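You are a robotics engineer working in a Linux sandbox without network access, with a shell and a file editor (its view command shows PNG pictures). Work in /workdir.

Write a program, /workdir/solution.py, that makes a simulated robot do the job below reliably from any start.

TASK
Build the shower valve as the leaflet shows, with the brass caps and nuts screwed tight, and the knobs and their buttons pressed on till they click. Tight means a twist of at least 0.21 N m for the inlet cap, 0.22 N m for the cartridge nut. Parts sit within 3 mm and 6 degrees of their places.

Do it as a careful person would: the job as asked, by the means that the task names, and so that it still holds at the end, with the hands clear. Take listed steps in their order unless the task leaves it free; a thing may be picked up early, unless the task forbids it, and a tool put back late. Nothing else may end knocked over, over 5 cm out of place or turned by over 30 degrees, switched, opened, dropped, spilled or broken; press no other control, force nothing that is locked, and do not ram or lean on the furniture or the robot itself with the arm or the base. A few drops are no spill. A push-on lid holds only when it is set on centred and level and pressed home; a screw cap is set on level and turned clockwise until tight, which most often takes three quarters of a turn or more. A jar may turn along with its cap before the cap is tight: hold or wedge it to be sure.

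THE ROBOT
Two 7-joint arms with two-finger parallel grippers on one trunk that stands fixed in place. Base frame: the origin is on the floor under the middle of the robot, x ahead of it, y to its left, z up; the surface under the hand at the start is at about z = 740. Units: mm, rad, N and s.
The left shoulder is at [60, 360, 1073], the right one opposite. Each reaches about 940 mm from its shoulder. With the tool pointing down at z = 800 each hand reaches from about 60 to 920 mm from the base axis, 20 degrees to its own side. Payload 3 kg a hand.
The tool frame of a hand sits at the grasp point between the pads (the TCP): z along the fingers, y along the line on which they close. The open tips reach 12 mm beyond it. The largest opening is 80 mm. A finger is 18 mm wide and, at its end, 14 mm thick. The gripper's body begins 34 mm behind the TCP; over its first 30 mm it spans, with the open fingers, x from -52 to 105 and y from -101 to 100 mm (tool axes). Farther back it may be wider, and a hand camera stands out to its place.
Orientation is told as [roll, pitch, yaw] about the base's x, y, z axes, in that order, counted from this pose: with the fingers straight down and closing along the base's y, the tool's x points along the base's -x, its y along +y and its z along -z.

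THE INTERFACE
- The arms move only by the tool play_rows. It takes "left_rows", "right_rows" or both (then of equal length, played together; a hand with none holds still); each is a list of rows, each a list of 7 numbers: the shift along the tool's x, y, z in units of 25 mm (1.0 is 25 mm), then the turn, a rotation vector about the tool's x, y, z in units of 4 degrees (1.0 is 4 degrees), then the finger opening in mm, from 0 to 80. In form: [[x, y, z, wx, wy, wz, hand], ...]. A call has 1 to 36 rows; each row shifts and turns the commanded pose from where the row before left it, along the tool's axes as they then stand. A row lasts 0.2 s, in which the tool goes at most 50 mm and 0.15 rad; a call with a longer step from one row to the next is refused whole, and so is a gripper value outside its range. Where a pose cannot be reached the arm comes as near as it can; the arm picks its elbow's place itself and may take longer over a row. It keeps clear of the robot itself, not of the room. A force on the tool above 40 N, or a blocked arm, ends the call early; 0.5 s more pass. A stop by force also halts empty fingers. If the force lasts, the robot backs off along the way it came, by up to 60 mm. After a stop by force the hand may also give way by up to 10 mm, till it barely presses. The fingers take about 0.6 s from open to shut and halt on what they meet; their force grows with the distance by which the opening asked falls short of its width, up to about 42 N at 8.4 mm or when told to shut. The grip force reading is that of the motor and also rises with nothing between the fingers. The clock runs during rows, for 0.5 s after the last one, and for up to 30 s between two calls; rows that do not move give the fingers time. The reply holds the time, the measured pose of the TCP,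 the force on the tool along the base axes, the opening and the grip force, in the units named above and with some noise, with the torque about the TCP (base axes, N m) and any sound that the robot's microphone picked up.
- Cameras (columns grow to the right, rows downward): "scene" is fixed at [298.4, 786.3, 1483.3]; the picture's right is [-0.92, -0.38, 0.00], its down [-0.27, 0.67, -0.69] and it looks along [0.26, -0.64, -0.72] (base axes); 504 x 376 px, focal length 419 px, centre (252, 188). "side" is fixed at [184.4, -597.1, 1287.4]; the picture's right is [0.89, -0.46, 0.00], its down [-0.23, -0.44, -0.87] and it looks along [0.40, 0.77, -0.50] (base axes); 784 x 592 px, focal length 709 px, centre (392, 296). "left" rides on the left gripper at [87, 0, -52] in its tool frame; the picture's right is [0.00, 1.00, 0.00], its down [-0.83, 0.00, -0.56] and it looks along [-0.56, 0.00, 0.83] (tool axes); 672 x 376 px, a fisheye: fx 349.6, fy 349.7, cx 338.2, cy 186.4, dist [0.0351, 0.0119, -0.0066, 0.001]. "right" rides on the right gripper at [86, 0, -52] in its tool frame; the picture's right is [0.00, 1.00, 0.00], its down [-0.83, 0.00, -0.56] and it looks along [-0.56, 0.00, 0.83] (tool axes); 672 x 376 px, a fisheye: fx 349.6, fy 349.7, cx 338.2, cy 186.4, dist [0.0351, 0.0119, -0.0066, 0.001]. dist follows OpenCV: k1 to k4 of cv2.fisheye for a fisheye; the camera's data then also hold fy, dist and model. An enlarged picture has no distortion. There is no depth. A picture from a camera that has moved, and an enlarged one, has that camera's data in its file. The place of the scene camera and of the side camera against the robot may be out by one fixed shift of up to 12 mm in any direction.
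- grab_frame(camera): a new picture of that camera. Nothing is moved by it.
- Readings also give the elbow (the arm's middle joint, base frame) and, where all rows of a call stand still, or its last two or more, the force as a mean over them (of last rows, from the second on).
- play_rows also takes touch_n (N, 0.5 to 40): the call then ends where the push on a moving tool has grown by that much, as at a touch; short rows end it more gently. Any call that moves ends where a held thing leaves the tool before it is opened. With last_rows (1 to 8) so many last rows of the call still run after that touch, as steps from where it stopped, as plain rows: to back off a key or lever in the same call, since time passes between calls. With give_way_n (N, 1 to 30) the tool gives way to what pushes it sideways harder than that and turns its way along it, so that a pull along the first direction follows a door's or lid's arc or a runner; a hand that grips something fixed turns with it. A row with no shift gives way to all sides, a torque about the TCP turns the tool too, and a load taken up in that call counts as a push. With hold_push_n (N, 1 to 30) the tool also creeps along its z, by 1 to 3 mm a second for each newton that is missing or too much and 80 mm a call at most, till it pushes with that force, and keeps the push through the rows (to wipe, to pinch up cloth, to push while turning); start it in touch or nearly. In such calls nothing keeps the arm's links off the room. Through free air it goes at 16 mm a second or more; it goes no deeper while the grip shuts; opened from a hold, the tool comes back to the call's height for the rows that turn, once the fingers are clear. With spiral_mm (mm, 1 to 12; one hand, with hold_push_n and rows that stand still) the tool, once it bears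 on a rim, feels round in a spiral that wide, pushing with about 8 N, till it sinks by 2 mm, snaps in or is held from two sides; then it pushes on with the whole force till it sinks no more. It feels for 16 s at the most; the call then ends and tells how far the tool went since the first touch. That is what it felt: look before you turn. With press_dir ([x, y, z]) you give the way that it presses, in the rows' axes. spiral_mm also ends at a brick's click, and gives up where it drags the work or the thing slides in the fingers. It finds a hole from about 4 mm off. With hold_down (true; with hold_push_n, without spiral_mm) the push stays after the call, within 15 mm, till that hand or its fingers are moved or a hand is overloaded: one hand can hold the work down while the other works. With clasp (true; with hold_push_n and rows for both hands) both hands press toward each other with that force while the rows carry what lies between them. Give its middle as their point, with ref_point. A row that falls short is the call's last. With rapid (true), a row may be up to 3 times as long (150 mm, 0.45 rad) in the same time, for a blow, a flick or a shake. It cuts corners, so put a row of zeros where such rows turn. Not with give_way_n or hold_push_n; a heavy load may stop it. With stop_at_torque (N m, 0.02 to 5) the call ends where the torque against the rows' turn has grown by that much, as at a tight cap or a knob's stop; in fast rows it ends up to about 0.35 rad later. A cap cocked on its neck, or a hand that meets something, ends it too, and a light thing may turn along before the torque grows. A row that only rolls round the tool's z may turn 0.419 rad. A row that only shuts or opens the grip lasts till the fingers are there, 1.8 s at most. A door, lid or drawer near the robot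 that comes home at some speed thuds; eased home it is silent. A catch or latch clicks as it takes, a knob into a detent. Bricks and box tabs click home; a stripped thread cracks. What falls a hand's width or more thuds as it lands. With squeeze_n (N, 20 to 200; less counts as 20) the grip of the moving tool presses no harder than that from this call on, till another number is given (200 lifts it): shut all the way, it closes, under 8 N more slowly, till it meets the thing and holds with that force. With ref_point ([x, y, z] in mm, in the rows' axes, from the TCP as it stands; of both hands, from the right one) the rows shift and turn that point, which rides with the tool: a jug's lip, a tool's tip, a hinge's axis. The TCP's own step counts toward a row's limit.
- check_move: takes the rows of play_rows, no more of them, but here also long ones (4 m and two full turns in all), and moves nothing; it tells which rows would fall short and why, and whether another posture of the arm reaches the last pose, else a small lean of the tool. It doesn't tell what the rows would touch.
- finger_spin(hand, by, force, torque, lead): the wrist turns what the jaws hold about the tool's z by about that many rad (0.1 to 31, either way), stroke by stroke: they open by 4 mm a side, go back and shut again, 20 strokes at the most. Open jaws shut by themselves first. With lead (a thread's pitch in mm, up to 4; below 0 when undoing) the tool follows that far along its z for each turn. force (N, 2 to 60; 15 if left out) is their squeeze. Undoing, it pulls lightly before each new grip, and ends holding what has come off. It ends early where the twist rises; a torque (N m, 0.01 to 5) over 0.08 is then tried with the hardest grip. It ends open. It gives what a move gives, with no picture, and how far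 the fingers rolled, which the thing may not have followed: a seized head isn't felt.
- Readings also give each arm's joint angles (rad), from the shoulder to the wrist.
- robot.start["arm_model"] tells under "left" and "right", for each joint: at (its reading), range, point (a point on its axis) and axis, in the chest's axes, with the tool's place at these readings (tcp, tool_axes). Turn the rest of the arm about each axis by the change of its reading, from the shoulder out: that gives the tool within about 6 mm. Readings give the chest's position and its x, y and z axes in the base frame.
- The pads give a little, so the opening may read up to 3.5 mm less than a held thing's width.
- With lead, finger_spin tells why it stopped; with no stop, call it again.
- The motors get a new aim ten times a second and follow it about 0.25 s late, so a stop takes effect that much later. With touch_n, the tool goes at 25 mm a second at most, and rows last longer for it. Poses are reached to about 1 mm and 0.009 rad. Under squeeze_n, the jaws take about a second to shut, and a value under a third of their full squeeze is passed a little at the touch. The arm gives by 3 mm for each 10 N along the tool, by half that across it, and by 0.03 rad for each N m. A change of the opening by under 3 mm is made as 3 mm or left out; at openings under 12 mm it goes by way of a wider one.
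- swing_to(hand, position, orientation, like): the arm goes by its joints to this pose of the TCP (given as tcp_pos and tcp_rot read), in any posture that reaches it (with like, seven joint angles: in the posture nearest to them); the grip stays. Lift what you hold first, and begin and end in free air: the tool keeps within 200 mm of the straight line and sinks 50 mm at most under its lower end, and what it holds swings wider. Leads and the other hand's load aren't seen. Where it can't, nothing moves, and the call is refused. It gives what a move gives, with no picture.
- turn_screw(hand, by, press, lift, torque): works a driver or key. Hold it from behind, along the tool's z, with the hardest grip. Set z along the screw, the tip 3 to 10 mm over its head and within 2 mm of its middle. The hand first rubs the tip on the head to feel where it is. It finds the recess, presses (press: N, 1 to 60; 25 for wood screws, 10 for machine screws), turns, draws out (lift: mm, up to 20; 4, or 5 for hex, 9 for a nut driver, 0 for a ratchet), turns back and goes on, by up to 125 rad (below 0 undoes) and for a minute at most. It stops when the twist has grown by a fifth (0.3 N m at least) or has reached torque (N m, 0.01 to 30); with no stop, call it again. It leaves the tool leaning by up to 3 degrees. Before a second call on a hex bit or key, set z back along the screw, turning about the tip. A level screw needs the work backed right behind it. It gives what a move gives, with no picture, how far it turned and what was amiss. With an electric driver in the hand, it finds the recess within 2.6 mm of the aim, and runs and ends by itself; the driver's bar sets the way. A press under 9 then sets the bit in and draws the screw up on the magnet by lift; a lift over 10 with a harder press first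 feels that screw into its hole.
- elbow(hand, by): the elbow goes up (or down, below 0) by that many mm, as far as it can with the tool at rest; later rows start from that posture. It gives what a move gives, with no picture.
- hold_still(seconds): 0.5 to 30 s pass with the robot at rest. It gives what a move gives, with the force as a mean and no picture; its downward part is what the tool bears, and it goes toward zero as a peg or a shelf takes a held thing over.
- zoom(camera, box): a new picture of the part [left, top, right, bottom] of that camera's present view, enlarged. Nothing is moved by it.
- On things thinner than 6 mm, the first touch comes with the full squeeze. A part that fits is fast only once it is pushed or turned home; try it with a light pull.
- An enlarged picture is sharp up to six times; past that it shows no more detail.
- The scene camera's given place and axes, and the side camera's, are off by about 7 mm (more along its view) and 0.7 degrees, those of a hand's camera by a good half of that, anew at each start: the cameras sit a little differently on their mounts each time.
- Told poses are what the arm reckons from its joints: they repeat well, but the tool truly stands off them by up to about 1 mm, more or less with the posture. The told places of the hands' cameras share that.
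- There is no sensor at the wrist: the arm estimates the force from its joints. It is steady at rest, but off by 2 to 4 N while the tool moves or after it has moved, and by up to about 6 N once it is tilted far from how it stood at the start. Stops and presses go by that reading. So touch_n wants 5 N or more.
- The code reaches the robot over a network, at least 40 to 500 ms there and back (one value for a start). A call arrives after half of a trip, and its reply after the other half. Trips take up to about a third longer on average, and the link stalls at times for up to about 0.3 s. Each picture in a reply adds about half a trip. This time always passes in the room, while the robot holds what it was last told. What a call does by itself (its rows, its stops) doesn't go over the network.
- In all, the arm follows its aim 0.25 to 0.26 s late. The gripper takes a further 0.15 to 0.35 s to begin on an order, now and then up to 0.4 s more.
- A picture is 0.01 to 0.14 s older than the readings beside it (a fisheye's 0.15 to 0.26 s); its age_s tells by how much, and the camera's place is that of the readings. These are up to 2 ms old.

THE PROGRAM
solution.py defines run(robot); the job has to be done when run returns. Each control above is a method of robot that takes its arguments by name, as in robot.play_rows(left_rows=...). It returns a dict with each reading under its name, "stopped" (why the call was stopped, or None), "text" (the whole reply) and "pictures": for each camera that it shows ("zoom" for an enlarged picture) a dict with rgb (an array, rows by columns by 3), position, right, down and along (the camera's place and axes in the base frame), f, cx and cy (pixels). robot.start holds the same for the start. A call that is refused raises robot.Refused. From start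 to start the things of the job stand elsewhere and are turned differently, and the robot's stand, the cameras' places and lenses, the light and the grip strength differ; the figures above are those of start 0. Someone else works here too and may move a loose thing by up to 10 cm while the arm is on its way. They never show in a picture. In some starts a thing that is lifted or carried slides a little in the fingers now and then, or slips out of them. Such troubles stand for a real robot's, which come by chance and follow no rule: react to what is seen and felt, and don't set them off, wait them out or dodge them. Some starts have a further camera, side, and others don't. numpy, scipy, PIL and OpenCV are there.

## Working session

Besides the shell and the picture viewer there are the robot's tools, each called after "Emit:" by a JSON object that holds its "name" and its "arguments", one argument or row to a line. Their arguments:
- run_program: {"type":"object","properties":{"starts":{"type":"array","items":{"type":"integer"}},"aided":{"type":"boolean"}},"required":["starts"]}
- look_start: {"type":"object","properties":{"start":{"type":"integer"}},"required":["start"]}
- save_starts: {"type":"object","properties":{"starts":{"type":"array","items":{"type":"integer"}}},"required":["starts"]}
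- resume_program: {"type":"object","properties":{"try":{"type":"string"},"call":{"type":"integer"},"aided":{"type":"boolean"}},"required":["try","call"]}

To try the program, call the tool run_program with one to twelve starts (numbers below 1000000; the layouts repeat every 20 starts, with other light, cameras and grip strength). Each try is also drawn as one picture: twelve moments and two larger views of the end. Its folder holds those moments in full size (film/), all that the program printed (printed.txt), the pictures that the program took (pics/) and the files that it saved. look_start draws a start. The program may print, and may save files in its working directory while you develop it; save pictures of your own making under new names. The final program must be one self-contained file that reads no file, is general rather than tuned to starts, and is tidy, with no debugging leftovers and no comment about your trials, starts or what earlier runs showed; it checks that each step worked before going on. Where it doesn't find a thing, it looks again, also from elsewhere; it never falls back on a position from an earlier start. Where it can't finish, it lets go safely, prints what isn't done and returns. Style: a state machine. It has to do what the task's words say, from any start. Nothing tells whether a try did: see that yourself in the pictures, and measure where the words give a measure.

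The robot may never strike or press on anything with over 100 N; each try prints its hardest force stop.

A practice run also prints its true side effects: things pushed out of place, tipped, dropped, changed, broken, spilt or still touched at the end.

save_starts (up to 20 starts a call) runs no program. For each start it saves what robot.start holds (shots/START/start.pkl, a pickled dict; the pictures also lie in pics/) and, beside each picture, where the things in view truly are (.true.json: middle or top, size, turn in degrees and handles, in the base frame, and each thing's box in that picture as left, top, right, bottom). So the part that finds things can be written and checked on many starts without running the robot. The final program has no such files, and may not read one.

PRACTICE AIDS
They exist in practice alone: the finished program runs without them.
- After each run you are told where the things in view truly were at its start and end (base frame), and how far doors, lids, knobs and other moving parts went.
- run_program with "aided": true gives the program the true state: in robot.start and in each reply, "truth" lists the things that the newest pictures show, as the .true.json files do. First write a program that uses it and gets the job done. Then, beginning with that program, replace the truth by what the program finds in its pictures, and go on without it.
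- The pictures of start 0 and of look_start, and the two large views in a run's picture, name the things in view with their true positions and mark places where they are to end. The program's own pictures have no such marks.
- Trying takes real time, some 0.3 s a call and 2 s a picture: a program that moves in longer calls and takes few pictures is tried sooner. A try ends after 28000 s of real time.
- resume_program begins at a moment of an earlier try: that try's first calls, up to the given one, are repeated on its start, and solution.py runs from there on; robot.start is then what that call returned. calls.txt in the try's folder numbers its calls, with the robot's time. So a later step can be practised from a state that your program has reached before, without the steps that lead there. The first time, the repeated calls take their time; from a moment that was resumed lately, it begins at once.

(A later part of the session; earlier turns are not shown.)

```bash
cd /workdir && ls -la . src dev && cat src/a_model.py && cat src/b_vision.py
```

```text
.:
total 48
drwxr-xr-x  8 agent agent 4096 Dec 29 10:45 .
drwxr-xr-x 22 root  root  4096 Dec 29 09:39 ..
drwxr-xr-x  2 agent agent 4096 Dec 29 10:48 dev
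drwxr-xr-x  2 agent agent 4096 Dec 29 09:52 pics
drwxr-xr-x 28 agent agent 4096 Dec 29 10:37 runs
drwxr-xr-x 22 agent agent 4096 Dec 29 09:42 shots
-rw-r--r--  1 agent agent 8991 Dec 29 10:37 solution.py
drwxr-xr-x  2 agent agent 4096 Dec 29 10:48 src
drwxr-xr-x  3 agent agent 4096 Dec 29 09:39 start0
-rw-r--r--  1 agent agent  849 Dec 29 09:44 truth0.py

dev:
total 92
drwxr-xr-x 2 agent agent 4096 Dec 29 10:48 .
drwxr-xr-x 8 agent agent 4096 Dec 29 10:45 ..
-rw-r--r-- 1 agent agent  296 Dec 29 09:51 ba1.npy
-rw-r--r-- 1 agent agent 1232 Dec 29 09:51 ba1.py
-rw-r--r-- 1 agent agent 1265 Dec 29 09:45 e1.py
-rw-r--r-- 1 agent agent 1172 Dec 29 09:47 e2.py
-rw-r--r-- 1 agent agent 1210 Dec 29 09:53 e3.py
-rw-r--r-- 1 agent agent  912 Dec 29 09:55 e4.py
-rw-r--r-- 1 agent agent  951 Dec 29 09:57 e5.py
-rw-r--r-- 1 agent agent 1601 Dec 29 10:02 e6.py
-rw-r--r-- 1 agent agent 1426 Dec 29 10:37 e7.py
-rw-r--r-- 1 agent agent 1293 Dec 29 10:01 fing.py
-rw-r--r-- 1 agent agent 3431 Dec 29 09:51 geo.py
-rwxr-xr-x 1 agent agent   46 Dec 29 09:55 last.sh
-rw-r--r-- 1 agent agent 7565 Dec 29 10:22 lib0.py
-rw-r--r-- 1 agent agent  620 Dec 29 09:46 mont.py
-rw-r--r-- 1 agent agent 2560 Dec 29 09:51 prof.py
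-rw-r--r-- 1 agent agent  373 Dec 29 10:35 v1.py
-rw-r--r-- 1 agent agent  950 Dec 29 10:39 v2.py
-rw-r--r-- 1 agent agent 1782 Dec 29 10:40 v3.py
-rw-r--r-- 1 agent agent 1521 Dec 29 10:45 v4.py
-rw-r--r-- 1 agent agent 1212 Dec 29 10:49 v5.py

src:
total 48
drwxr-xr-x 2 agent agent  4096 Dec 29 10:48 .
drwxr-xr-x 8 agent agent  4096 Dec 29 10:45 ..
-rw-r--r-- 1 agent agent  4449 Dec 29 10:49 a_model.py
-rw-r--r-- 1 agent agent 10442 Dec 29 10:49 b_vision.py
-rw-r--r-- 1 agent agent  9097 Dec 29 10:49 c_arm.py
-rw-r--r-- 1 agent agent  7934 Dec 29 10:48 d_bench.py
"""Builds the shower valve of the leaflet with two arms, their hand cameras and their sense of touch.

Lengths are in mm and angles in rad. Heights of parts count from their own foot, seats from the table.
"""
from dataclasses import dataclass, field
from enum import Enum, auto

import cv2
import numpy as np
from scipy.optimize import least_squares
from scipy.spatial.transform import Rotation

TABLE = 740.0


# ---------------------------------------------------------------- the parts and the leaflet

@dataclass(frozen=True)
class Kind:
    """A sort of part: how it looks and how it is taken and fitted."""
    name: str
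    radius: float
    height: float
    circles: tuple      # (radius, height) of the edges that show from above
    patches: tuple      # (inner radius, outer radius, height, colour) of the faces that show from above
    grip_width: float   # width between the pads
    grip_at: float      # height of the finger tips
    seat: float         # height of its foot once it is fitted


CARTRIDGE_CIRCLES = ((13.3, 26.5), (9.0, 37.0), (7.85, 38.0))
KNOB_CIRCLES = ((19.2, 26), (9.2, 26), (8.2, 25))
BUTTON_CIRCLES = ((12.2, 13.8), (10.8, 15))

CHECK_VALVE = Kind("check valve", 8, 21, ((7.9, 20), (6.9, 21), (4.9, 21)),
                   ((0, 3.5, 21, "green"), (6, 7.5, 21, "grey")), 15.8, 11, 40)
STRAINER = Kind("gauze strainer", 11.2, 15, ((11.2, 13.8), (9.9, 15)), ((0, 9.5, 15, "grey"),), 22, 3, 52)
CAP = Kind("inlet cap", 15.4, 27, ((15.1, 26), (14.3, 27)), ((0, 13.5, 27, "brass"),), 30.6, 10, 43)
THERMOSTAT = Kind("thermostat cartridge", 13.4, 64, CARTRIDGE_CIRCLES,
                  ((9, 12, 27, "red"), (0, 3, 64, "grey")), 18, 27.7, 32)
FLOW_CARTRIDGE = Kind("flow cartridge", 13.4, 64, CARTRIDGE_CIRCLES,
                      ((9, 12, 27, "blue"), (0, 3, 64, "grey")), 18, 27.7, 32)
NUT = Kind("cartridge nut", 19, 17, ((18.8, 16), (17.95, 17), (9.4, 17)), ((11, 17, 17, "brass"),), 37.6, 8, 46)
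SLEEVE = Kind("chrome sleeve", 25, 40, ((21.5, 39), (20.3, 40), (5.2, 40)), ((7, 19, 40, "grey"),), 49.6, 19, 40)
PLATE = Kind("trim plate", 29, 5, ((22, 5),), (), 58, -6, 70)
STOP_RING = Kind("stop ring", 13, 9.5, ((12.4, 9), (5.5, 9.5)), ((6.5, 11, 9.5, "brass"),), 25.5, 2, 80)
BLACK_KNOB = Kind("black knob", 21, 26, KNOB_CIRCLES, ((11, 18, 26, "black"),), 41.5, 10, 81)
CHROME_KNOB = Kind("chrome knob", 21, 26, KNOB_CIRCLES, ((11, 18, 26, "grey"),), 41.5, 10, 81)
RED_BUTTON = Kind("red knob button", 12.3, 15, BUTTON_CIRCLES, ((0, 10, 15, "red"),), 24, 7.5, 100.5)
BLUE_BUTTON = Kind("blue knob button", 12.3, 15, BUTTON_CIRCLES, ((0, 10, 15, "blue"),), 24, 7.5, 100.5)

PORTS = {"HOT": 97.0, "TEMP": 35.65, "MIDDLE": 0.0, "FLOW": -35.65, "COLD": -97.0}   # along the valve

LEAFLET = (
    (CHECK_VALVE, "HOT"), (CHECK_VALVE, "COLD"), (STRAINER, "HOT"), (STRAINER, "COLD"),
    (CAP, "HOT"), (CAP, "COLD"), (THERMOSTAT, "TEMP"), (FLOW_CARTRIDGE, "FLOW"),
    (NUT, "TEMP"), (NUT, "FLOW"), (SLEEVE, "TEMP"), (SLEEVE, "FLOW"), (PLATE, "MIDDLE"),
    (STOP_RING, "TEMP"), (BLACK_KNOB, "TEMP"), (CHROME_KNOB, "FLOW"),
    (RED_BUTTON, "TEMP"), (BLUE_BUTTON, "FLOW"),
)

BODY_HALF, BODY_TOP = (26.0, 115.0), 40.0
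LABEL_OFFSET, LABEL_TOP = -36.7, 14.85
LABEL_HALF = {"HOT": (6.12, 17), "TEMP": (7.13, 22), "FLOW": (7.13, 22), "COLD": (6.12, 17)}
INLET_CIRCLES, SOCKET_CIRCLES = ((8.4, 51.4), (9.0, 52), (10.9, 52)), ((11.3, 55.3), (12.0, 56), (14.0, 56))
PLATE_HALF, PLATE_REST = (29.0, 124.0), 12.0


def turn_z(angle):
    c, s = np.cos(angle), np.sin(angle)
    return np.array([[c, -s, 0], [s, c, 0], [0, 0, 1.0]])


def outline(circles, count=48):
    """Points on level circles round the z axis, and the tangents there."""
    a = (np.arange(count) + 0.5) * 2 * np.pi / count
    points = [np.column_stack([r * np.cos(a), r * np.sin(a), np.full(count, z)]) for r, z in circles]
    tangent = np.column_stack([-np.sin(a), np.cos(a), np.zeros(count)])
    return np.vstack(points), np.tile(tangent, (len(circles), 1))


def rectangle(half, height):
    """Points on a level rectangle round the z axis, and the tangents there."""
    a = np.linspace(-0.9, 0.9, 12)
    one = np.ones_like(a)
    sides = np.vstack([np.column_stack(side) for side in ((a, one), (a, -one), (one, a), (-one, a))]) * half
    return np.column_stack([sides, np.full(48, height)]), np.repeat(np.eye(3)[:2], 24, axis=0)


def placed(shape, origin, yaw=0.0):
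    return shape[0] @ turn_z(yaw).T + origin, shape[1] @ turn_z(yaw).T


# ---------------------------------------------------------------- pictures

CAMERA_AT = np.array([86.5, 0.0, -52.0])    # the hand camera in tool axes
CAMERA_AXES = Rotation.from_euler("zy", [np.pi / 2, -0.5974]).as_matrix()

# Log of red/green and of blue/green against the mat's own, and the spread that is allowed.
HUES = {"mat": (0, 0, 0.13), "grey": (0.30, 0.10, 0.17), "black": (0.26, 0.13, 0.25), "brass": (0.48, -0.92, 0.42),
        "red": (1.35, 0.0, 0.5), "blue": (-0.35, 0.8, 0.42), "green": (-0.42, -0.42, 0.3)}


class View:
    """A pinhole picture and the place from where it was taken."""

    def __init__(self, picture, tcp, mount, mat):
        self.log = np.log(picture["rgb"].astype(np.float32) + 6)
        self.lens = np.array([[picture["f"], 0, picture["cx"] - 0.5], [0, picture["f"], picture["cy"] - 0.5], [0, 0, 1]])
        u, _, vt = np.linalg.svd(np.column_stack([picture["right"], picture["down"], picture["along"]]))
        self.tcp, self.tool_axes, self.mat = tcp, u @ vt @ CAMERA_AXES.T, mat
        self.remount(mount)
        self._likeness, self._blurred = {}, {}

    def remount(self, mount):
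        """Places the camera by the shift and the turn that it has on its mount."""
        self.position = self.tcp + self.tool_axes @ (CAMERA_AT + mount[:3])
        self.axes = self.tool_axes @ Rotation.from_rotvec(mount[3:]).as_matrix() @ CAMERA_AXES

    def project(self, points):
        h = (points - self.position) @ (self.axes @ self.lens.T)
        return h[..., :2] / np.maximum(h[..., 2:], 1.0)

    def shows(self, pixels, margin=0):
        return np.all((pixels > margin) & (pixels < np.array(self.log.shape[1::-1]) - 1 - margin), axis=-1)

    def scale(self, point):
        """Pixels for each mm near a point."""
        return self.lens[0, 0] / ((point - self.position) @ self.axes[:, 2])

    def blurred(self, sigma):
        sigma = max(1.0, round(sigma * 2) / 2)
        if sigma not in self._blurred:
            self._blurred[sigma] = cv2.GaussianBlur(self.log, (0, 0), sigma)
        return self._blurred[sigma]

    def likeness(self, colour):
        """How much each pixel is like a colour, from 0 to 1."""
        if colour not in self._likeness:
            red, green, blue = cv2.split(self.blurred(1.0) - self.mat)
            to_red, to_blue, spread = HUES[colour]
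            away = ((red - green - to_red) ** 2 + (blue - green - to_blue) ** 2) / spread ** 2
            like = 1 / (1 + away ** 3)
            if colour in ("grey", "black"):
                light = np.clip((green + 0.7) / 0.35, 0, 1)
                like = like * (light if colour == "grey" else 1 - light)
            self._likeness[colour] = like.astype(np.float32)
        return self._likeness[colour]

    def flatten(self, image, grid, height):
        """An image of this view laid on the level plane at that height; NaN where it shows nothing."""
        corner = np.array([*grid.low, TABLE + height]) - self.position
        plane = np.column_stack([[0, grid.step, 0], [grid.step, 0, 0], corner])
        return cv2.warpPerspective(image, self.lens @ self.axes.T @ plane, grid.shape[::-1],
                                   flags=cv2.INTER_LINEAR | cv2.WARP_INVERSE_MAP, borderValue=(np.nan,) * 3)

    def profiles(self, sigma, pixels, normals, offsets):
        """The strength of edges across the given normals, at offsets along them."""
        image = self.blurred(sigma)
        at = (pixels[:, None] + offsets[:, None] * normals[:, None]).astype(np.float32)
        half = normals[:, None].astype(np.float32)
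        ahead, behind = (cv2.remap(image, at + s * half, None, cv2.INTER_LINEAR, borderMode=cv2.BORDER_REPLICATE)
                         for s in (1, -1))
        return np.linalg.norm(ahead - behind, axis=2) * max(1.0, sigma)

    def edge_frame(self, points, tangents):
        pixels = self.project(points)
        along = self.project(points + 0.01 * tangents) - pixels
        return pixels, along[:, ::-1] * [1, -1] / np.maximum(np.linalg.norm(along, axis=1, keepdims=True), 1e-9)


class Grid:
    """A rectangle of the table cut into cells; rows run along x, columns along y."""

    def __init__(self, low, high, step):
        self.low, self.step = np.array(low, float), step
        self.shape = tuple(int(n) for n in (np.array(high) - self.low) / step)

    def place(self, cells):
        return self.low + np.asarray(cells) * self.step


def best_shift(view, points, tangents, shifts, blur):
    """The one of the shifts that lays an outline best on the edges of a view, and how well it lies."""
    pixels, normals = view.edge_frame(points, tangents)
    across = np.einsum("snk,nk->sn", view.project(points + shifts[:, None]) - pixels, normals)
    sigma = blur * view.scale(points.mean(axis=0))
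    step, reach = max(0.5, sigma / 2), np.abs(across).max() + 2
    strength = view.profiles(sigma, pixels, normals, np.arange(-reach, reach, step))
    found = strength[np.arange(len(points)), np.rint((across + reach) / step).astype(int).clip(0, strength.shape[1] - 1)]
    scores = np.mean(found / (found + 0.15), axis=1)
    return shifts[scores.argmax()], scores.max()


def level_shifts(reach, step):
    a = np.arange(-reach, reach + step / 2, step)
    x, y = np.meshgrid(a, a)
    return np.column_stack([x.ravel(), y.ravel(), np.zeros(x.size)])


def locate(view, shape, reach):
    """The level shift, of up to reach, that brings an outline onto a view's edges, and how well it fits there."""
    points, tangents = shape
    total, step = np.zeros(3), min(0.7, reach / 5)
    while True:
        shift, fit = best_shift(view, points + total, tangents, level_shifts(reach, step), max(0.12, 0.8 * step))
        total = total + shift
        if step < 0.05:
            return total, fit
        reach, step = 1.5 * step, step / 3.5


def ring_mean(image, inner, outer, step):
    n = int(np.ceil(outer / step))
    distance = np.hypot(*np.mgrid[-n:n + 1, -n:n + 1]) * step
    kernel = ((distance >= inner) & (distance <= outer)).astype(np.float32)
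    return cv2.filter2D(np.nan_to_num(image), -1, kernel / kernel.sum())


def sightings(view, kind, grid):
    """(score, place) of everything in a view that looks like an upright part of this kind."""
    flats = [view.flatten(view.likeness(colour), grid, height) for _, _, height, colour in kind.patches]
    inner, outer, height, _ = kind.patches[0]
    match = np.min([ring_mean(flat, p[0], p[1], grid.step) for flat, p in zip(flats, kind.patches)], axis=0)
    match -= ring_mean(flats[0], kind.radius + 2, kind.radius + 6, grid.step)
    peaks = (match > 0.2) & (match >= cv2.dilate(match, np.ones((9, 9), np.uint8)))
    points, tangents = outline(kind.circles, 24)
    found = []
    for cell in np.argwhere(peaks):
        foot = np.array([*grid.place(cell), TABLE])
        if view.shows(view.project(points + foot)).all():
            shift, fit = best_shift(view, points + foot, tangents, level_shifts(4, 0.8), 0.7)
            found.append((fit * np.sqrt(match[tuple(cell)]), (foot + shift)[:2]))
    return found


def mosaic(views, colour, grid, height):
    """The mean likeness to a colour over all views, on a level plane."""
    flats = np.array([view.flatten(view.likeness(colour), grid, height) for view in views])
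    return np.nansum(flats, axis=0) / np.maximum(np.isfinite(flats).sum(axis=0), 1)


def find_bar(image, grid, half):
    """Middle and turn of the blob that is most like a bar with these half sizes along x and y."""
    mask = cv2.morphologyEx((image > 0.5).astype(np.uint8), cv2.MORPH_OPEN, np.ones((3, 3), np.uint8))
    best, misfit = None, 25.0
    for contour in cv2.findContours(mask, cv2.RETR_EXTERNAL, cv2.CHAIN_APPROX_SIMPLE)[0]:
        corners = grid.place(cv2.boxPoints(cv2.minAreaRect(contour))[:, ::-1])
        short, long = sorted((corners[1] - corners[0], corners[2] - corners[1]), key=np.linalg.norm)
        error = abs(np.linalg.norm(short) / 2 - half[0]) + abs(np.linalg.norm(long) / 2 - half[1]) / 2
        if error < misfit:
            long = long * np.sign(long[1])
            best, misfit = (corners.mean(axis=0), np.arctan2(-long[0], long[1])), error
    return best


def calibrate(views, valve, yaw):
    """Fits a camera's mount and the valve's pose to the labels and ports in views taken with that camera.

    Returns the mount, the valve's place and yaw, and the typical misfit in pixels.
    """
    labels = [placed(rectangle(half, LABEL_TOP), [LABEL_OFFSET, PORTS[name], 0]) for name, half in LABEL_HALF.items()]
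    ports = [placed(outline(INLET_CIRCLES if abs(PORTS[name]) > 50 else SOCKET_CIRCLES), [0, PORTS[name], 0])
             for name in LABEL_HALF]
    state = np.r_[np.zeros(6), valve, yaw]

    def misfits(trial):
        errors = []
        for view, marks in seen:
            view.remount(trial[:6])
            errors += [view.project(trial[6:9] + turn_z(trial[9]) @ middle) - pixel for middle, pixel in marks]
        return np.r_[np.ravel(errors), trial[:3] / 20, trial[3:6] * 20, trial[8] - TABLE]

    for reach, steepest in ((3.0, 0.45), (0.8, 0.45)):
        seen = []
        for view in views:
            view.remount(state[:6])
            shown = []
            for shape in labels + ports:
                points = placed(shape, state[6:9], state[9])[0]
                ray = (points.mean(axis=0) - view.position) @ turn_z(state[9])
                clear = ray[0] / -ray[2] > -0.12 if any(shape is label for label in labels) else np.hypot(*ray[:2]) / -ray[2] < steepest
                if clear and view.shows(view.project(points), 4 * reach * view.scale(points[0])).all():
                    shown.append(shape)
            if len(shown) < 2:
                continue
            whole = placed([np.vstack(part) for part in zip(*shown)], state[6:9], state[9])
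            origin = state[6:9] + locate(view, whole, 6 * reach)[0]
            marks = []
            for shape in shown:
                points, tangents = placed(shape, origin, state[9])
                marks.append((shape[0].mean(axis=0),
                              view.project(points.mean(axis=0) + locate(view, (points, tangents), reach)[0])))
            seen.append((view, marks))
        fit = least_squares(misfits, state, loss="soft_l1", f_scale=0.5, x_scale="jac")
        state = fit.x
    for view in views:
        view.remount(state[:6])
    return state[:6], state[6:9], state[9], np.median(np.abs(fit.fun[:-7]))
```

```bash
cd /workdir && cat src/c_arm.py && cat src/d_bench.py
```

```text
# ---------------------------------------------------------------- the arms

TIP = 12.2                                  # the finger tips beyond the TCP
TRAVEL = TABLE + 175                        # at this TCP height a held part clears the whole valve
DOWN = np.diag([-1.0, 1.0, -1.0])
GAZE = CAMERA_AT + 180 * np.array([-np.sin(0.227), 0, np.cos(0.227)])   # a thing here is seen almost from straight above


class Setback(Exception):
    """A step did not go as planned."""


@dataclass(frozen=True, eq=False)
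class Pose:
    """A pose of the TCP. The yaw counts on past half a turn; a positive pitch lifts the camera's side."""
    position: np.ndarray
    yaw: float
    pitch: float = 0.0

    @property
    def axes(self):
        return turn_z(self.yaw) @ DOWN @ Rotation.from_rotvec([0, self.pitch, 0]).as_matrix()

    @staticmethod
    def placing(local, point, yaw, pitch=0.0):
        """The pose that brings a point given in tool axes to a point of the room."""
        return Pose(point - Pose(np.zeros(3), yaw, pitch).axes @ local, yaw, pitch)

    def at_height(self, z):
        return Pose(np.array([*self.position[:2], z]), self.yaw, self.pitch)

    def raised(self, by):
        return self.at_height(self.position[2] + by)

    def toward(self, other, share):
        return Pose(self.position + share * (other.position - self.position),
                    self.yaw + share * (other.yaw - self.yaw), self.pitch + share * (other.pitch - self.pitch))


def nearest_turn(angle, near, period=2 * np.pi):
    return angle + period * np.round((near - angle) / period)


class Arm:
    """One arm with its hand and camera. It keeps track of the pose that was last commanded."""

    def __init__(self, robot, side):
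        self.robot, self.side = robot, side
        self.sign = 1 if side == "left" else -1
        self.shoulder = np.array([60.0, 360.0 * self.sign, 1073.0])
        self.lens = robot.start["pictures"][side]
        self.mat = None                     # the mat's colour in this camera
        self.mount = np.zeros(6)            # how far the camera is shifted and turned on its mount
        self.sounds = ""
        self.read(robot.start)
        self.opening = min(80.0, self.width)
        self.pose, self.axes = self.measured, self.measured_axes

    def read(self, reply):
        position = np.array(reply[f"{self.side}_tcp_pos"], float)
        self.measured_axes = Rotation.from_euler("xyz", reply[f"{self.side}_tcp_rot"]).as_matrix() @ DOWN
        self.joints = reply[f"{self.side}_joint angles"]
        self.width = reply[f"{self.side}_grip_width"]
        self.force = np.array(reply[f"{self.side}_wrist_force"], float)
        self.sounds += "".join(line for line in reply.get("text", "").splitlines() if line.startswith("heard"))
        x, y, z = self.measured_axes.T
        yaw = nearest_turn(np.arctan2(-y[0], y[1]), self.bearing(position) - self.joints[6])
        self.measured = Pose(position, yaw, np.arctan2(x[2], -z[2]))

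    def bearing(self, position):
        return np.arctan2(position[1] - self.shoulder[1], position[0] - self.shoulder[0])

    def yaw_range(self, position):
        """The yaws that the wrist reaches with ease at a place."""
        middle = self.bearing(position) - 0.79 * self.sign
        return middle - 2.5, middle + 2.5

    def stretch(self, pose):
        """The distance from the shoulder to the wrist; the arm is straight at 719."""
        along = pose.axes[:, 2]
        out = pose.position - 207 * along - self.shoulder
        across = out - (out @ along) * along
        return np.linalg.norm(out - 88 * across / np.linalg.norm(across))

    def rows(self, poses):
        position, axes, rows = self.pose.position, self.axes, []
        for pose in poses:
            turn = Rotation.from_matrix(axes.T @ pose.axes).as_rotvec()
            rows.append([float(v) for v in (*(axes.T @ (pose.position - position) / 25), *np.degrees(turn) / 4,
                                            self.opening)])
            position, axes = pose.position, pose.axes
        return rows

    def path(self, goals, step, turn):
        poses, last = [], self.pose
        for goal in goals:
            count = max(np.linalg.norm(goal.position - last.position) / step,
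                        np.hypot(goal.yaw - last.yaw, goal.pitch - last.pitch) / turn)
            count = max(1, int(np.ceil(count)))
            poses += [last.toward(goal, (i + 1) / count) for i in range(count)]
            last = goal
        return poses

    def reaches(self, *goals):
        """Whether the arm can pass through these poses from where it is."""
        if any(self.stretch(goal) > 706 for goal in goals):
            return False
        reply = self.robot.check_move(**{f"{self.side}_rows": self.rows(self.path(goals, 1e4, 2.0))})
        return "fall short" not in reply["text"]

    def play(self, poses, **options):
        """Goes through poses that lie a row apart; returns why it was stopped, if it was."""
        for first in range(0, len(poses), 36):
            part, start = poses[first:first + 36], self.pose
            reply = self.robot.play_rows(**{f"{self.side}_rows": self.rows(part)}, **options)
            self.read(reply)
            stop = reply["stopped"]
            if stop and "row's line" in stop:
                line = part[-1].position - start.position
                self.pose = start.toward(part[-1], (self.measured.position - start.position) @ line / (line @ line))
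                self.axes = self.pose.axes
            elif stop:
                self.pose, self.axes = self.measured, self.measured_axes
            elif "hold_push_n" in options:
                self.pose = Pose(self.measured.position - [0, 0, 0.3 * self.force[2]], start.yaw, start.pitch)
            else:
                self.pose, self.axes = part[-1], part[-1].axes
            if stop:
                return stop
        return None

    def move(self, *goals, step=45.0, turn=0.13, rest=0):
        stop = self.play(self.path(goals, step, turn) + [goals[-1]] * rest)
        if stop:
            raise Setback(f"the {self.side} arm was stopped: {stop}")

    def way_to(self, goal):
        """Up, across and down."""
        height = max(TRAVEL, min(self.pose.position[2], goal.position[2]))
        return [self.pose.at_height(max(height, self.pose.position[2])),
                goal.at_height(max(height, goal.position[2])), goal]

    def travel(self, goal, rest=0):
        self.move(*self.way_to(goal), rest=rest)

    def settle(self):
        """In free air, makes the commanded pose exactly the one that is kept here."""
        orientation = Rotation.from_matrix(self.pose.axes @ DOWN).as_euler("xyz")
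        self.read(self.robot.swing_to(hand=self.side, position=self.pose.position.tolist(),
                                      orientation=orientation.tolist(), like=self.joints))
        self.axes = self.pose.axes

    def feel_down(self, z, force, step=2.0):
        """Goes straight down to a height, or till it pushes with that force; returns whether it touched."""
        goal = self.pose.at_height(z)
        stop = self.play(self.path([goal], max(step, (self.pose.position[2] - z) / 35), 0.1), touch_n=force)
        if stop and "force" not in stop:
            raise Setback(f"the {self.side} arm was stopped: {stop}")
        return bool(stop)

    def spiral(self, width, force):
        self.play([self.pose] * 4, hold_push_n=force, spiral_mm=width)

    def roll(self, angle, step, lead=0.0, **options):
        """Turns clockwise about the upright tool axis, sinking by lead each turn; returns why it stopped."""
        goal = Pose(self.pose.position - [0, 0, lead * angle / (2 * np.pi)], self.pose.yaw - angle)
        return self.play(self.path([goal], 45.0, step), **options)

    def open(self, width):
        self.opening = min(80.0, width)
        self.play([self.pose])

    def shut(self, squeeze=200):
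        self.opening = 0.0
        self.play([self.pose], squeeze_n=squeeze)

    def zoom(self, box):
        picture = self.robot.zoom(camera=self.side, box=[int(round(v)) for v in box])["pictures"]["zoom"]
        return View(picture, self.measured.position, self.mount, self.mat)

    def look(self, point, radius):
        """An enlarged picture of the things round a point."""
        x, y, z = CAMERA_AXES.T @ (self.measured_axes.T @ (point - self.measured.position) - CAMERA_AT)
        aside = max(np.hypot(x, y), 1e-6)
        angle = np.arctan2(aside, z)
        bent = angle * np.polyval([*self.lens["dist"][::-1], 1], angle ** 2) * self.lens["f"] / aside
        half = max(56.0, 1.1 * radius * self.lens["f"] / np.hypot(aside, z))
        half = min(half, 187.0)
        column = np.clip(self.lens["cx"] + bent * x, half, 672 - half)
        row = np.clip(self.lens["cy"] + bent * y, half, 376 - half)
        return self.zoom((column - half, row - half, column + half, row + half))

    def look_wide(self):
        """A picture of the table below and ahead of the camera, without the fingers."""
        return self.zoom((168, 0, 508, 190))


# ---------------------------------------------------------------- what stands on the table

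@dataclass(eq=False)
class Thing:
    """A loose part: the place of its foot and, for the plate, its turn."""
    kind: Kind
    foot: np.ndarray
    yaw: float = 0.0


def box_points(xs, ys, zs):
    """Points on the faces of a box."""
    lines = [np.linspace(a, b, int(abs(b - a) / 7) + 2) for a, b in (xs, ys, zs)]
    points = np.stack(np.meshgrid(*lines, indexing="ij"), axis=-1)
    inside = np.zeros(points.shape[:3], bool)
    inside[1:-1, 1:-1, 1:-1] = True
    return points[~inside]


HAND_BODY = np.vstack([box_points((-32, 32), (-102, 102), (-34, -50)), box_points((-52, 105), (-22, 22), (-38, -52)),
                       box_points((-32, 32), (-102, 102), (-100, -100)), box_points((-55, 110), (-25, 25), (-90, -90)),
                       outline([(55, -115), (55, -160), (55, -205)], 16)[0]])


def finger_points(opening):
    half = opening / 2
    finger = np.vstack([box_points((-10, 10), (half, half + 15), (TIP, -8)),
                        box_points((-10, 10), (half + 4, half + 21), (-14, -20)),
                        box_points((-10, 10), (half + 4, half + 27), (-26, -34))])
    return np.vstack([finger, finger * [1, -1, 1]])


class Bench:
    """The valve, the leaflet's board and the loose parts, as far as they are known."""

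    def __init__(self):
        self.valve, self.valve_yaw = None, 0.0
        self.board = None       # a point of its foot, the level direction to its back, and half its width
        self.loose = []
        self.fitted = []        # (kind, port)

    def port(self, name, height=0.0):
        return self.valve + turn_z(self.valve_yaw) @ [0, PORTS[name], height]

    def stack_top(self, name):
        bare = 52.0 if name in ("HOT", "COLD") else 56.0
        return max([bare] + [kind.seat + kind.height for kind, port in self.fitted if port == name])

    def solids(self, without=None):
        """Upright cylinders (middle, radius, top) and boxes (middle, yaw, half sizes, top)."""
        posts = [(self.port(name), 15, self.stack_top(name) if name == "MIDDLE" else 56) for name in PORTS if name != "MIDDLE"]
        boxes = [(self.valve, self.valve_yaw, (45, 137), 15), (self.valve, self.valve_yaw, BODY_HALF, BODY_TOP),
                 (self.valve, self.valve_yaw, (12, 137), 38)]
        things = [thing for thing in self.loose if thing is not without]
        things += [Thing(kind, self.port(port, kind.seat), self.valve_yaw) for kind, port in self.fitted]
        for thing in things:
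            kind, base = thing.kind, thing.foot[2] - TABLE
            if kind is PLATE:
                boxes.append((thing.foot, thing.yaw, PLATE_HALF, base + kind.height))
            elif kind in (THERMOSTAT, FLOW_CARTRIDGE):
                posts += [(thing.foot, kind.radius, base + 38), (thing.foot, 5, base + kind.height)]
            else:
                posts.append((thing.foot, kind.radius, base + kind.height))
        return posts, boxes + self.blocks(without)

    def blocks(self, without):
        return [(self.rest.foot, self.rest.yaw, (38, 98), PLATE_REST)] if self.rest and self.rest is not without else []

    def gaps(self, points, without=None):
        """How far each point is from the nearest thing other than the table."""
        posts, boxes = self.solids(without)
        height, gaps = points[:, 2] - TABLE, np.full(len(points), 200.0)
        for middle, radius, top in posts:
            gaps = np.minimum(gaps, np.maximum(np.hypot(*(points - middle)[:, :2].T) - radius, height - top))
        for middle, yaw, half, top in boxes:
            beyond = np.abs((points - middle) @ turn_z(yaw))[:, :2] - half
            gaps = np.minimum(gaps, np.maximum(beyond.max(axis=1), height - top))
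        if self.board:
            foot, back, half = self.board
            before = 0.88 * (foot - points[:, :2]) @ back + 0.45 * height
            beside = np.abs((points[:, :2] - foot) @ [-back[1], back[0]]) - half
            gaps = np.minimum(gaps, np.maximum(np.maximum(before, beside), height - 270))
        return gaps

    def clearance(self, pose, opening, without=None):
        """The least gap between the hand and anything but the part that it is to take."""
        body = pose.position + HAND_BODY @ pose.axes.T
        fingers = pose.position + finger_points(opening) @ pose.axes.T
        return min(self.gaps(body, without).min(), self.gaps(fingers, without).min() + 2, body[:, 2].min() - TABLE)

    def survey_fixtures(self, views, grid):
        """Finds the valve and the board; returns whether the valve was found."""
        body = find_bar(mosaic(views, "brass", grid, BODY_TOP), grid, BODY_HALF)
        if body is None:
            return False
        self.valve, red = np.array([*body[0], TABLE]), mosaic(views, "red", grid, LABEL_TOP)

        def hot_label(yaw):
            label = self.valve + turn_z(yaw) @ [LABEL_OFFSET, PORTS["HOT"], 0]
            row, column = np.rint((label[:2] - grid.low) / grid.step).astype(int)
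            return red[row - 4:row + 5, column - 8:column + 9].sum()

        self.valve_yaw = max((body[1], body[1] + np.pi), key=hot_label)
        covered = (mosaic(views, "mat", grid, 0) < 0.2) & np.any(
            [np.isfinite(view.flatten(view.likeness("mat"), grid, 0)) for view in views], axis=0)
        covered[:int((self.valve[0] + 100 - grid.low[0]) / grid.step)] = False
        covered = cv2.morphologyEx(covered.astype(np.uint8), cv2.MORPH_OPEN, np.ones((1, 80), np.uint8))
        _, labels, stats, _ = cv2.connectedComponentsWithStats(covered)
        wide = [i for i, stat in enumerate(stats) if i and stat[cv2.CC_STAT_WIDTH] * grid.step > 300]
        if wide:
            board = labels == max(wide, key=lambda i: stats[i, cv2.CC_STAT_AREA])
            columns = np.flatnonzero(board.any(axis=0))
            edge = grid.place(np.column_stack([board.argmax(axis=0)[columns], columns])).astype(np.float32)
            inner = edge[len(edge) // 6:-len(edge) // 6]
            dx, dy, x, y = cv2.fitLine(inner, cv2.DIST_L1, 0, 0.01, 0.01).ravel()
            self.board = (np.array([x, y], float), np.array([dy, -dx], float) * np.sign(dy), np.ptp(edge[:, 1]) / 2 + 20)
        return True

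    def survey_parts(self, views, grid, wanted):
        """Adds to the loose parts those of the wanted kinds that the views show; returns the kinds still missing."""
        wanted = list(wanted)
        if PLATE in wanted:
            bar = find_bar(mosaic(views, "grey", grid, PLATE_REST + PLATE.height), grid, PLATE_HALF)
            if bar:
                self.rest = Thing(PLATE, np.array([*bar[0], TABLE + PLATE_REST]), bar[1])
                self.loose.append(self.rest)
                wanted.remove(PLATE)
        candidates = []
        for kind in dict.fromkeys(k for k in wanted if k is not PLATE):
            seen = sorted(((score, place, i) for i, view in enumerate(views)
                           for score, place in sightings(view, kind, grid)), key=lambda s: -s[0])
            while seen:
                near = [s for s in seen if np.linalg.norm(s[1] - seen[0][1]) < 11]
                seen = [s for s in seen if np.linalg.norm(s[1] - near[0][1]) >= 11]
                foot = np.array([*np.mean([s[1] for s in near], axis=0), TABLE])
                rim = outline([(kind.radius + 4, kind.height)], 8)[0] + foot
                showing = sum(view.shows(view.project(rim)).all() for view in views)
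                scores = {i: score for score, _, i in reversed(near)}
                candidates.append((sum(scores.values()) / (max(showing, len(scores)) + 0.5), kind, foot))
        for support, kind, foot in sorted(candidates, key=lambda c: -c[0]):
            if support > 0.25 and kind in wanted and self.gaps(foot[None])[0] > kind.radius - 8:
                self.loose.append(Thing(kind, foot))
                wanted.remove(kind)
        return wanted
```

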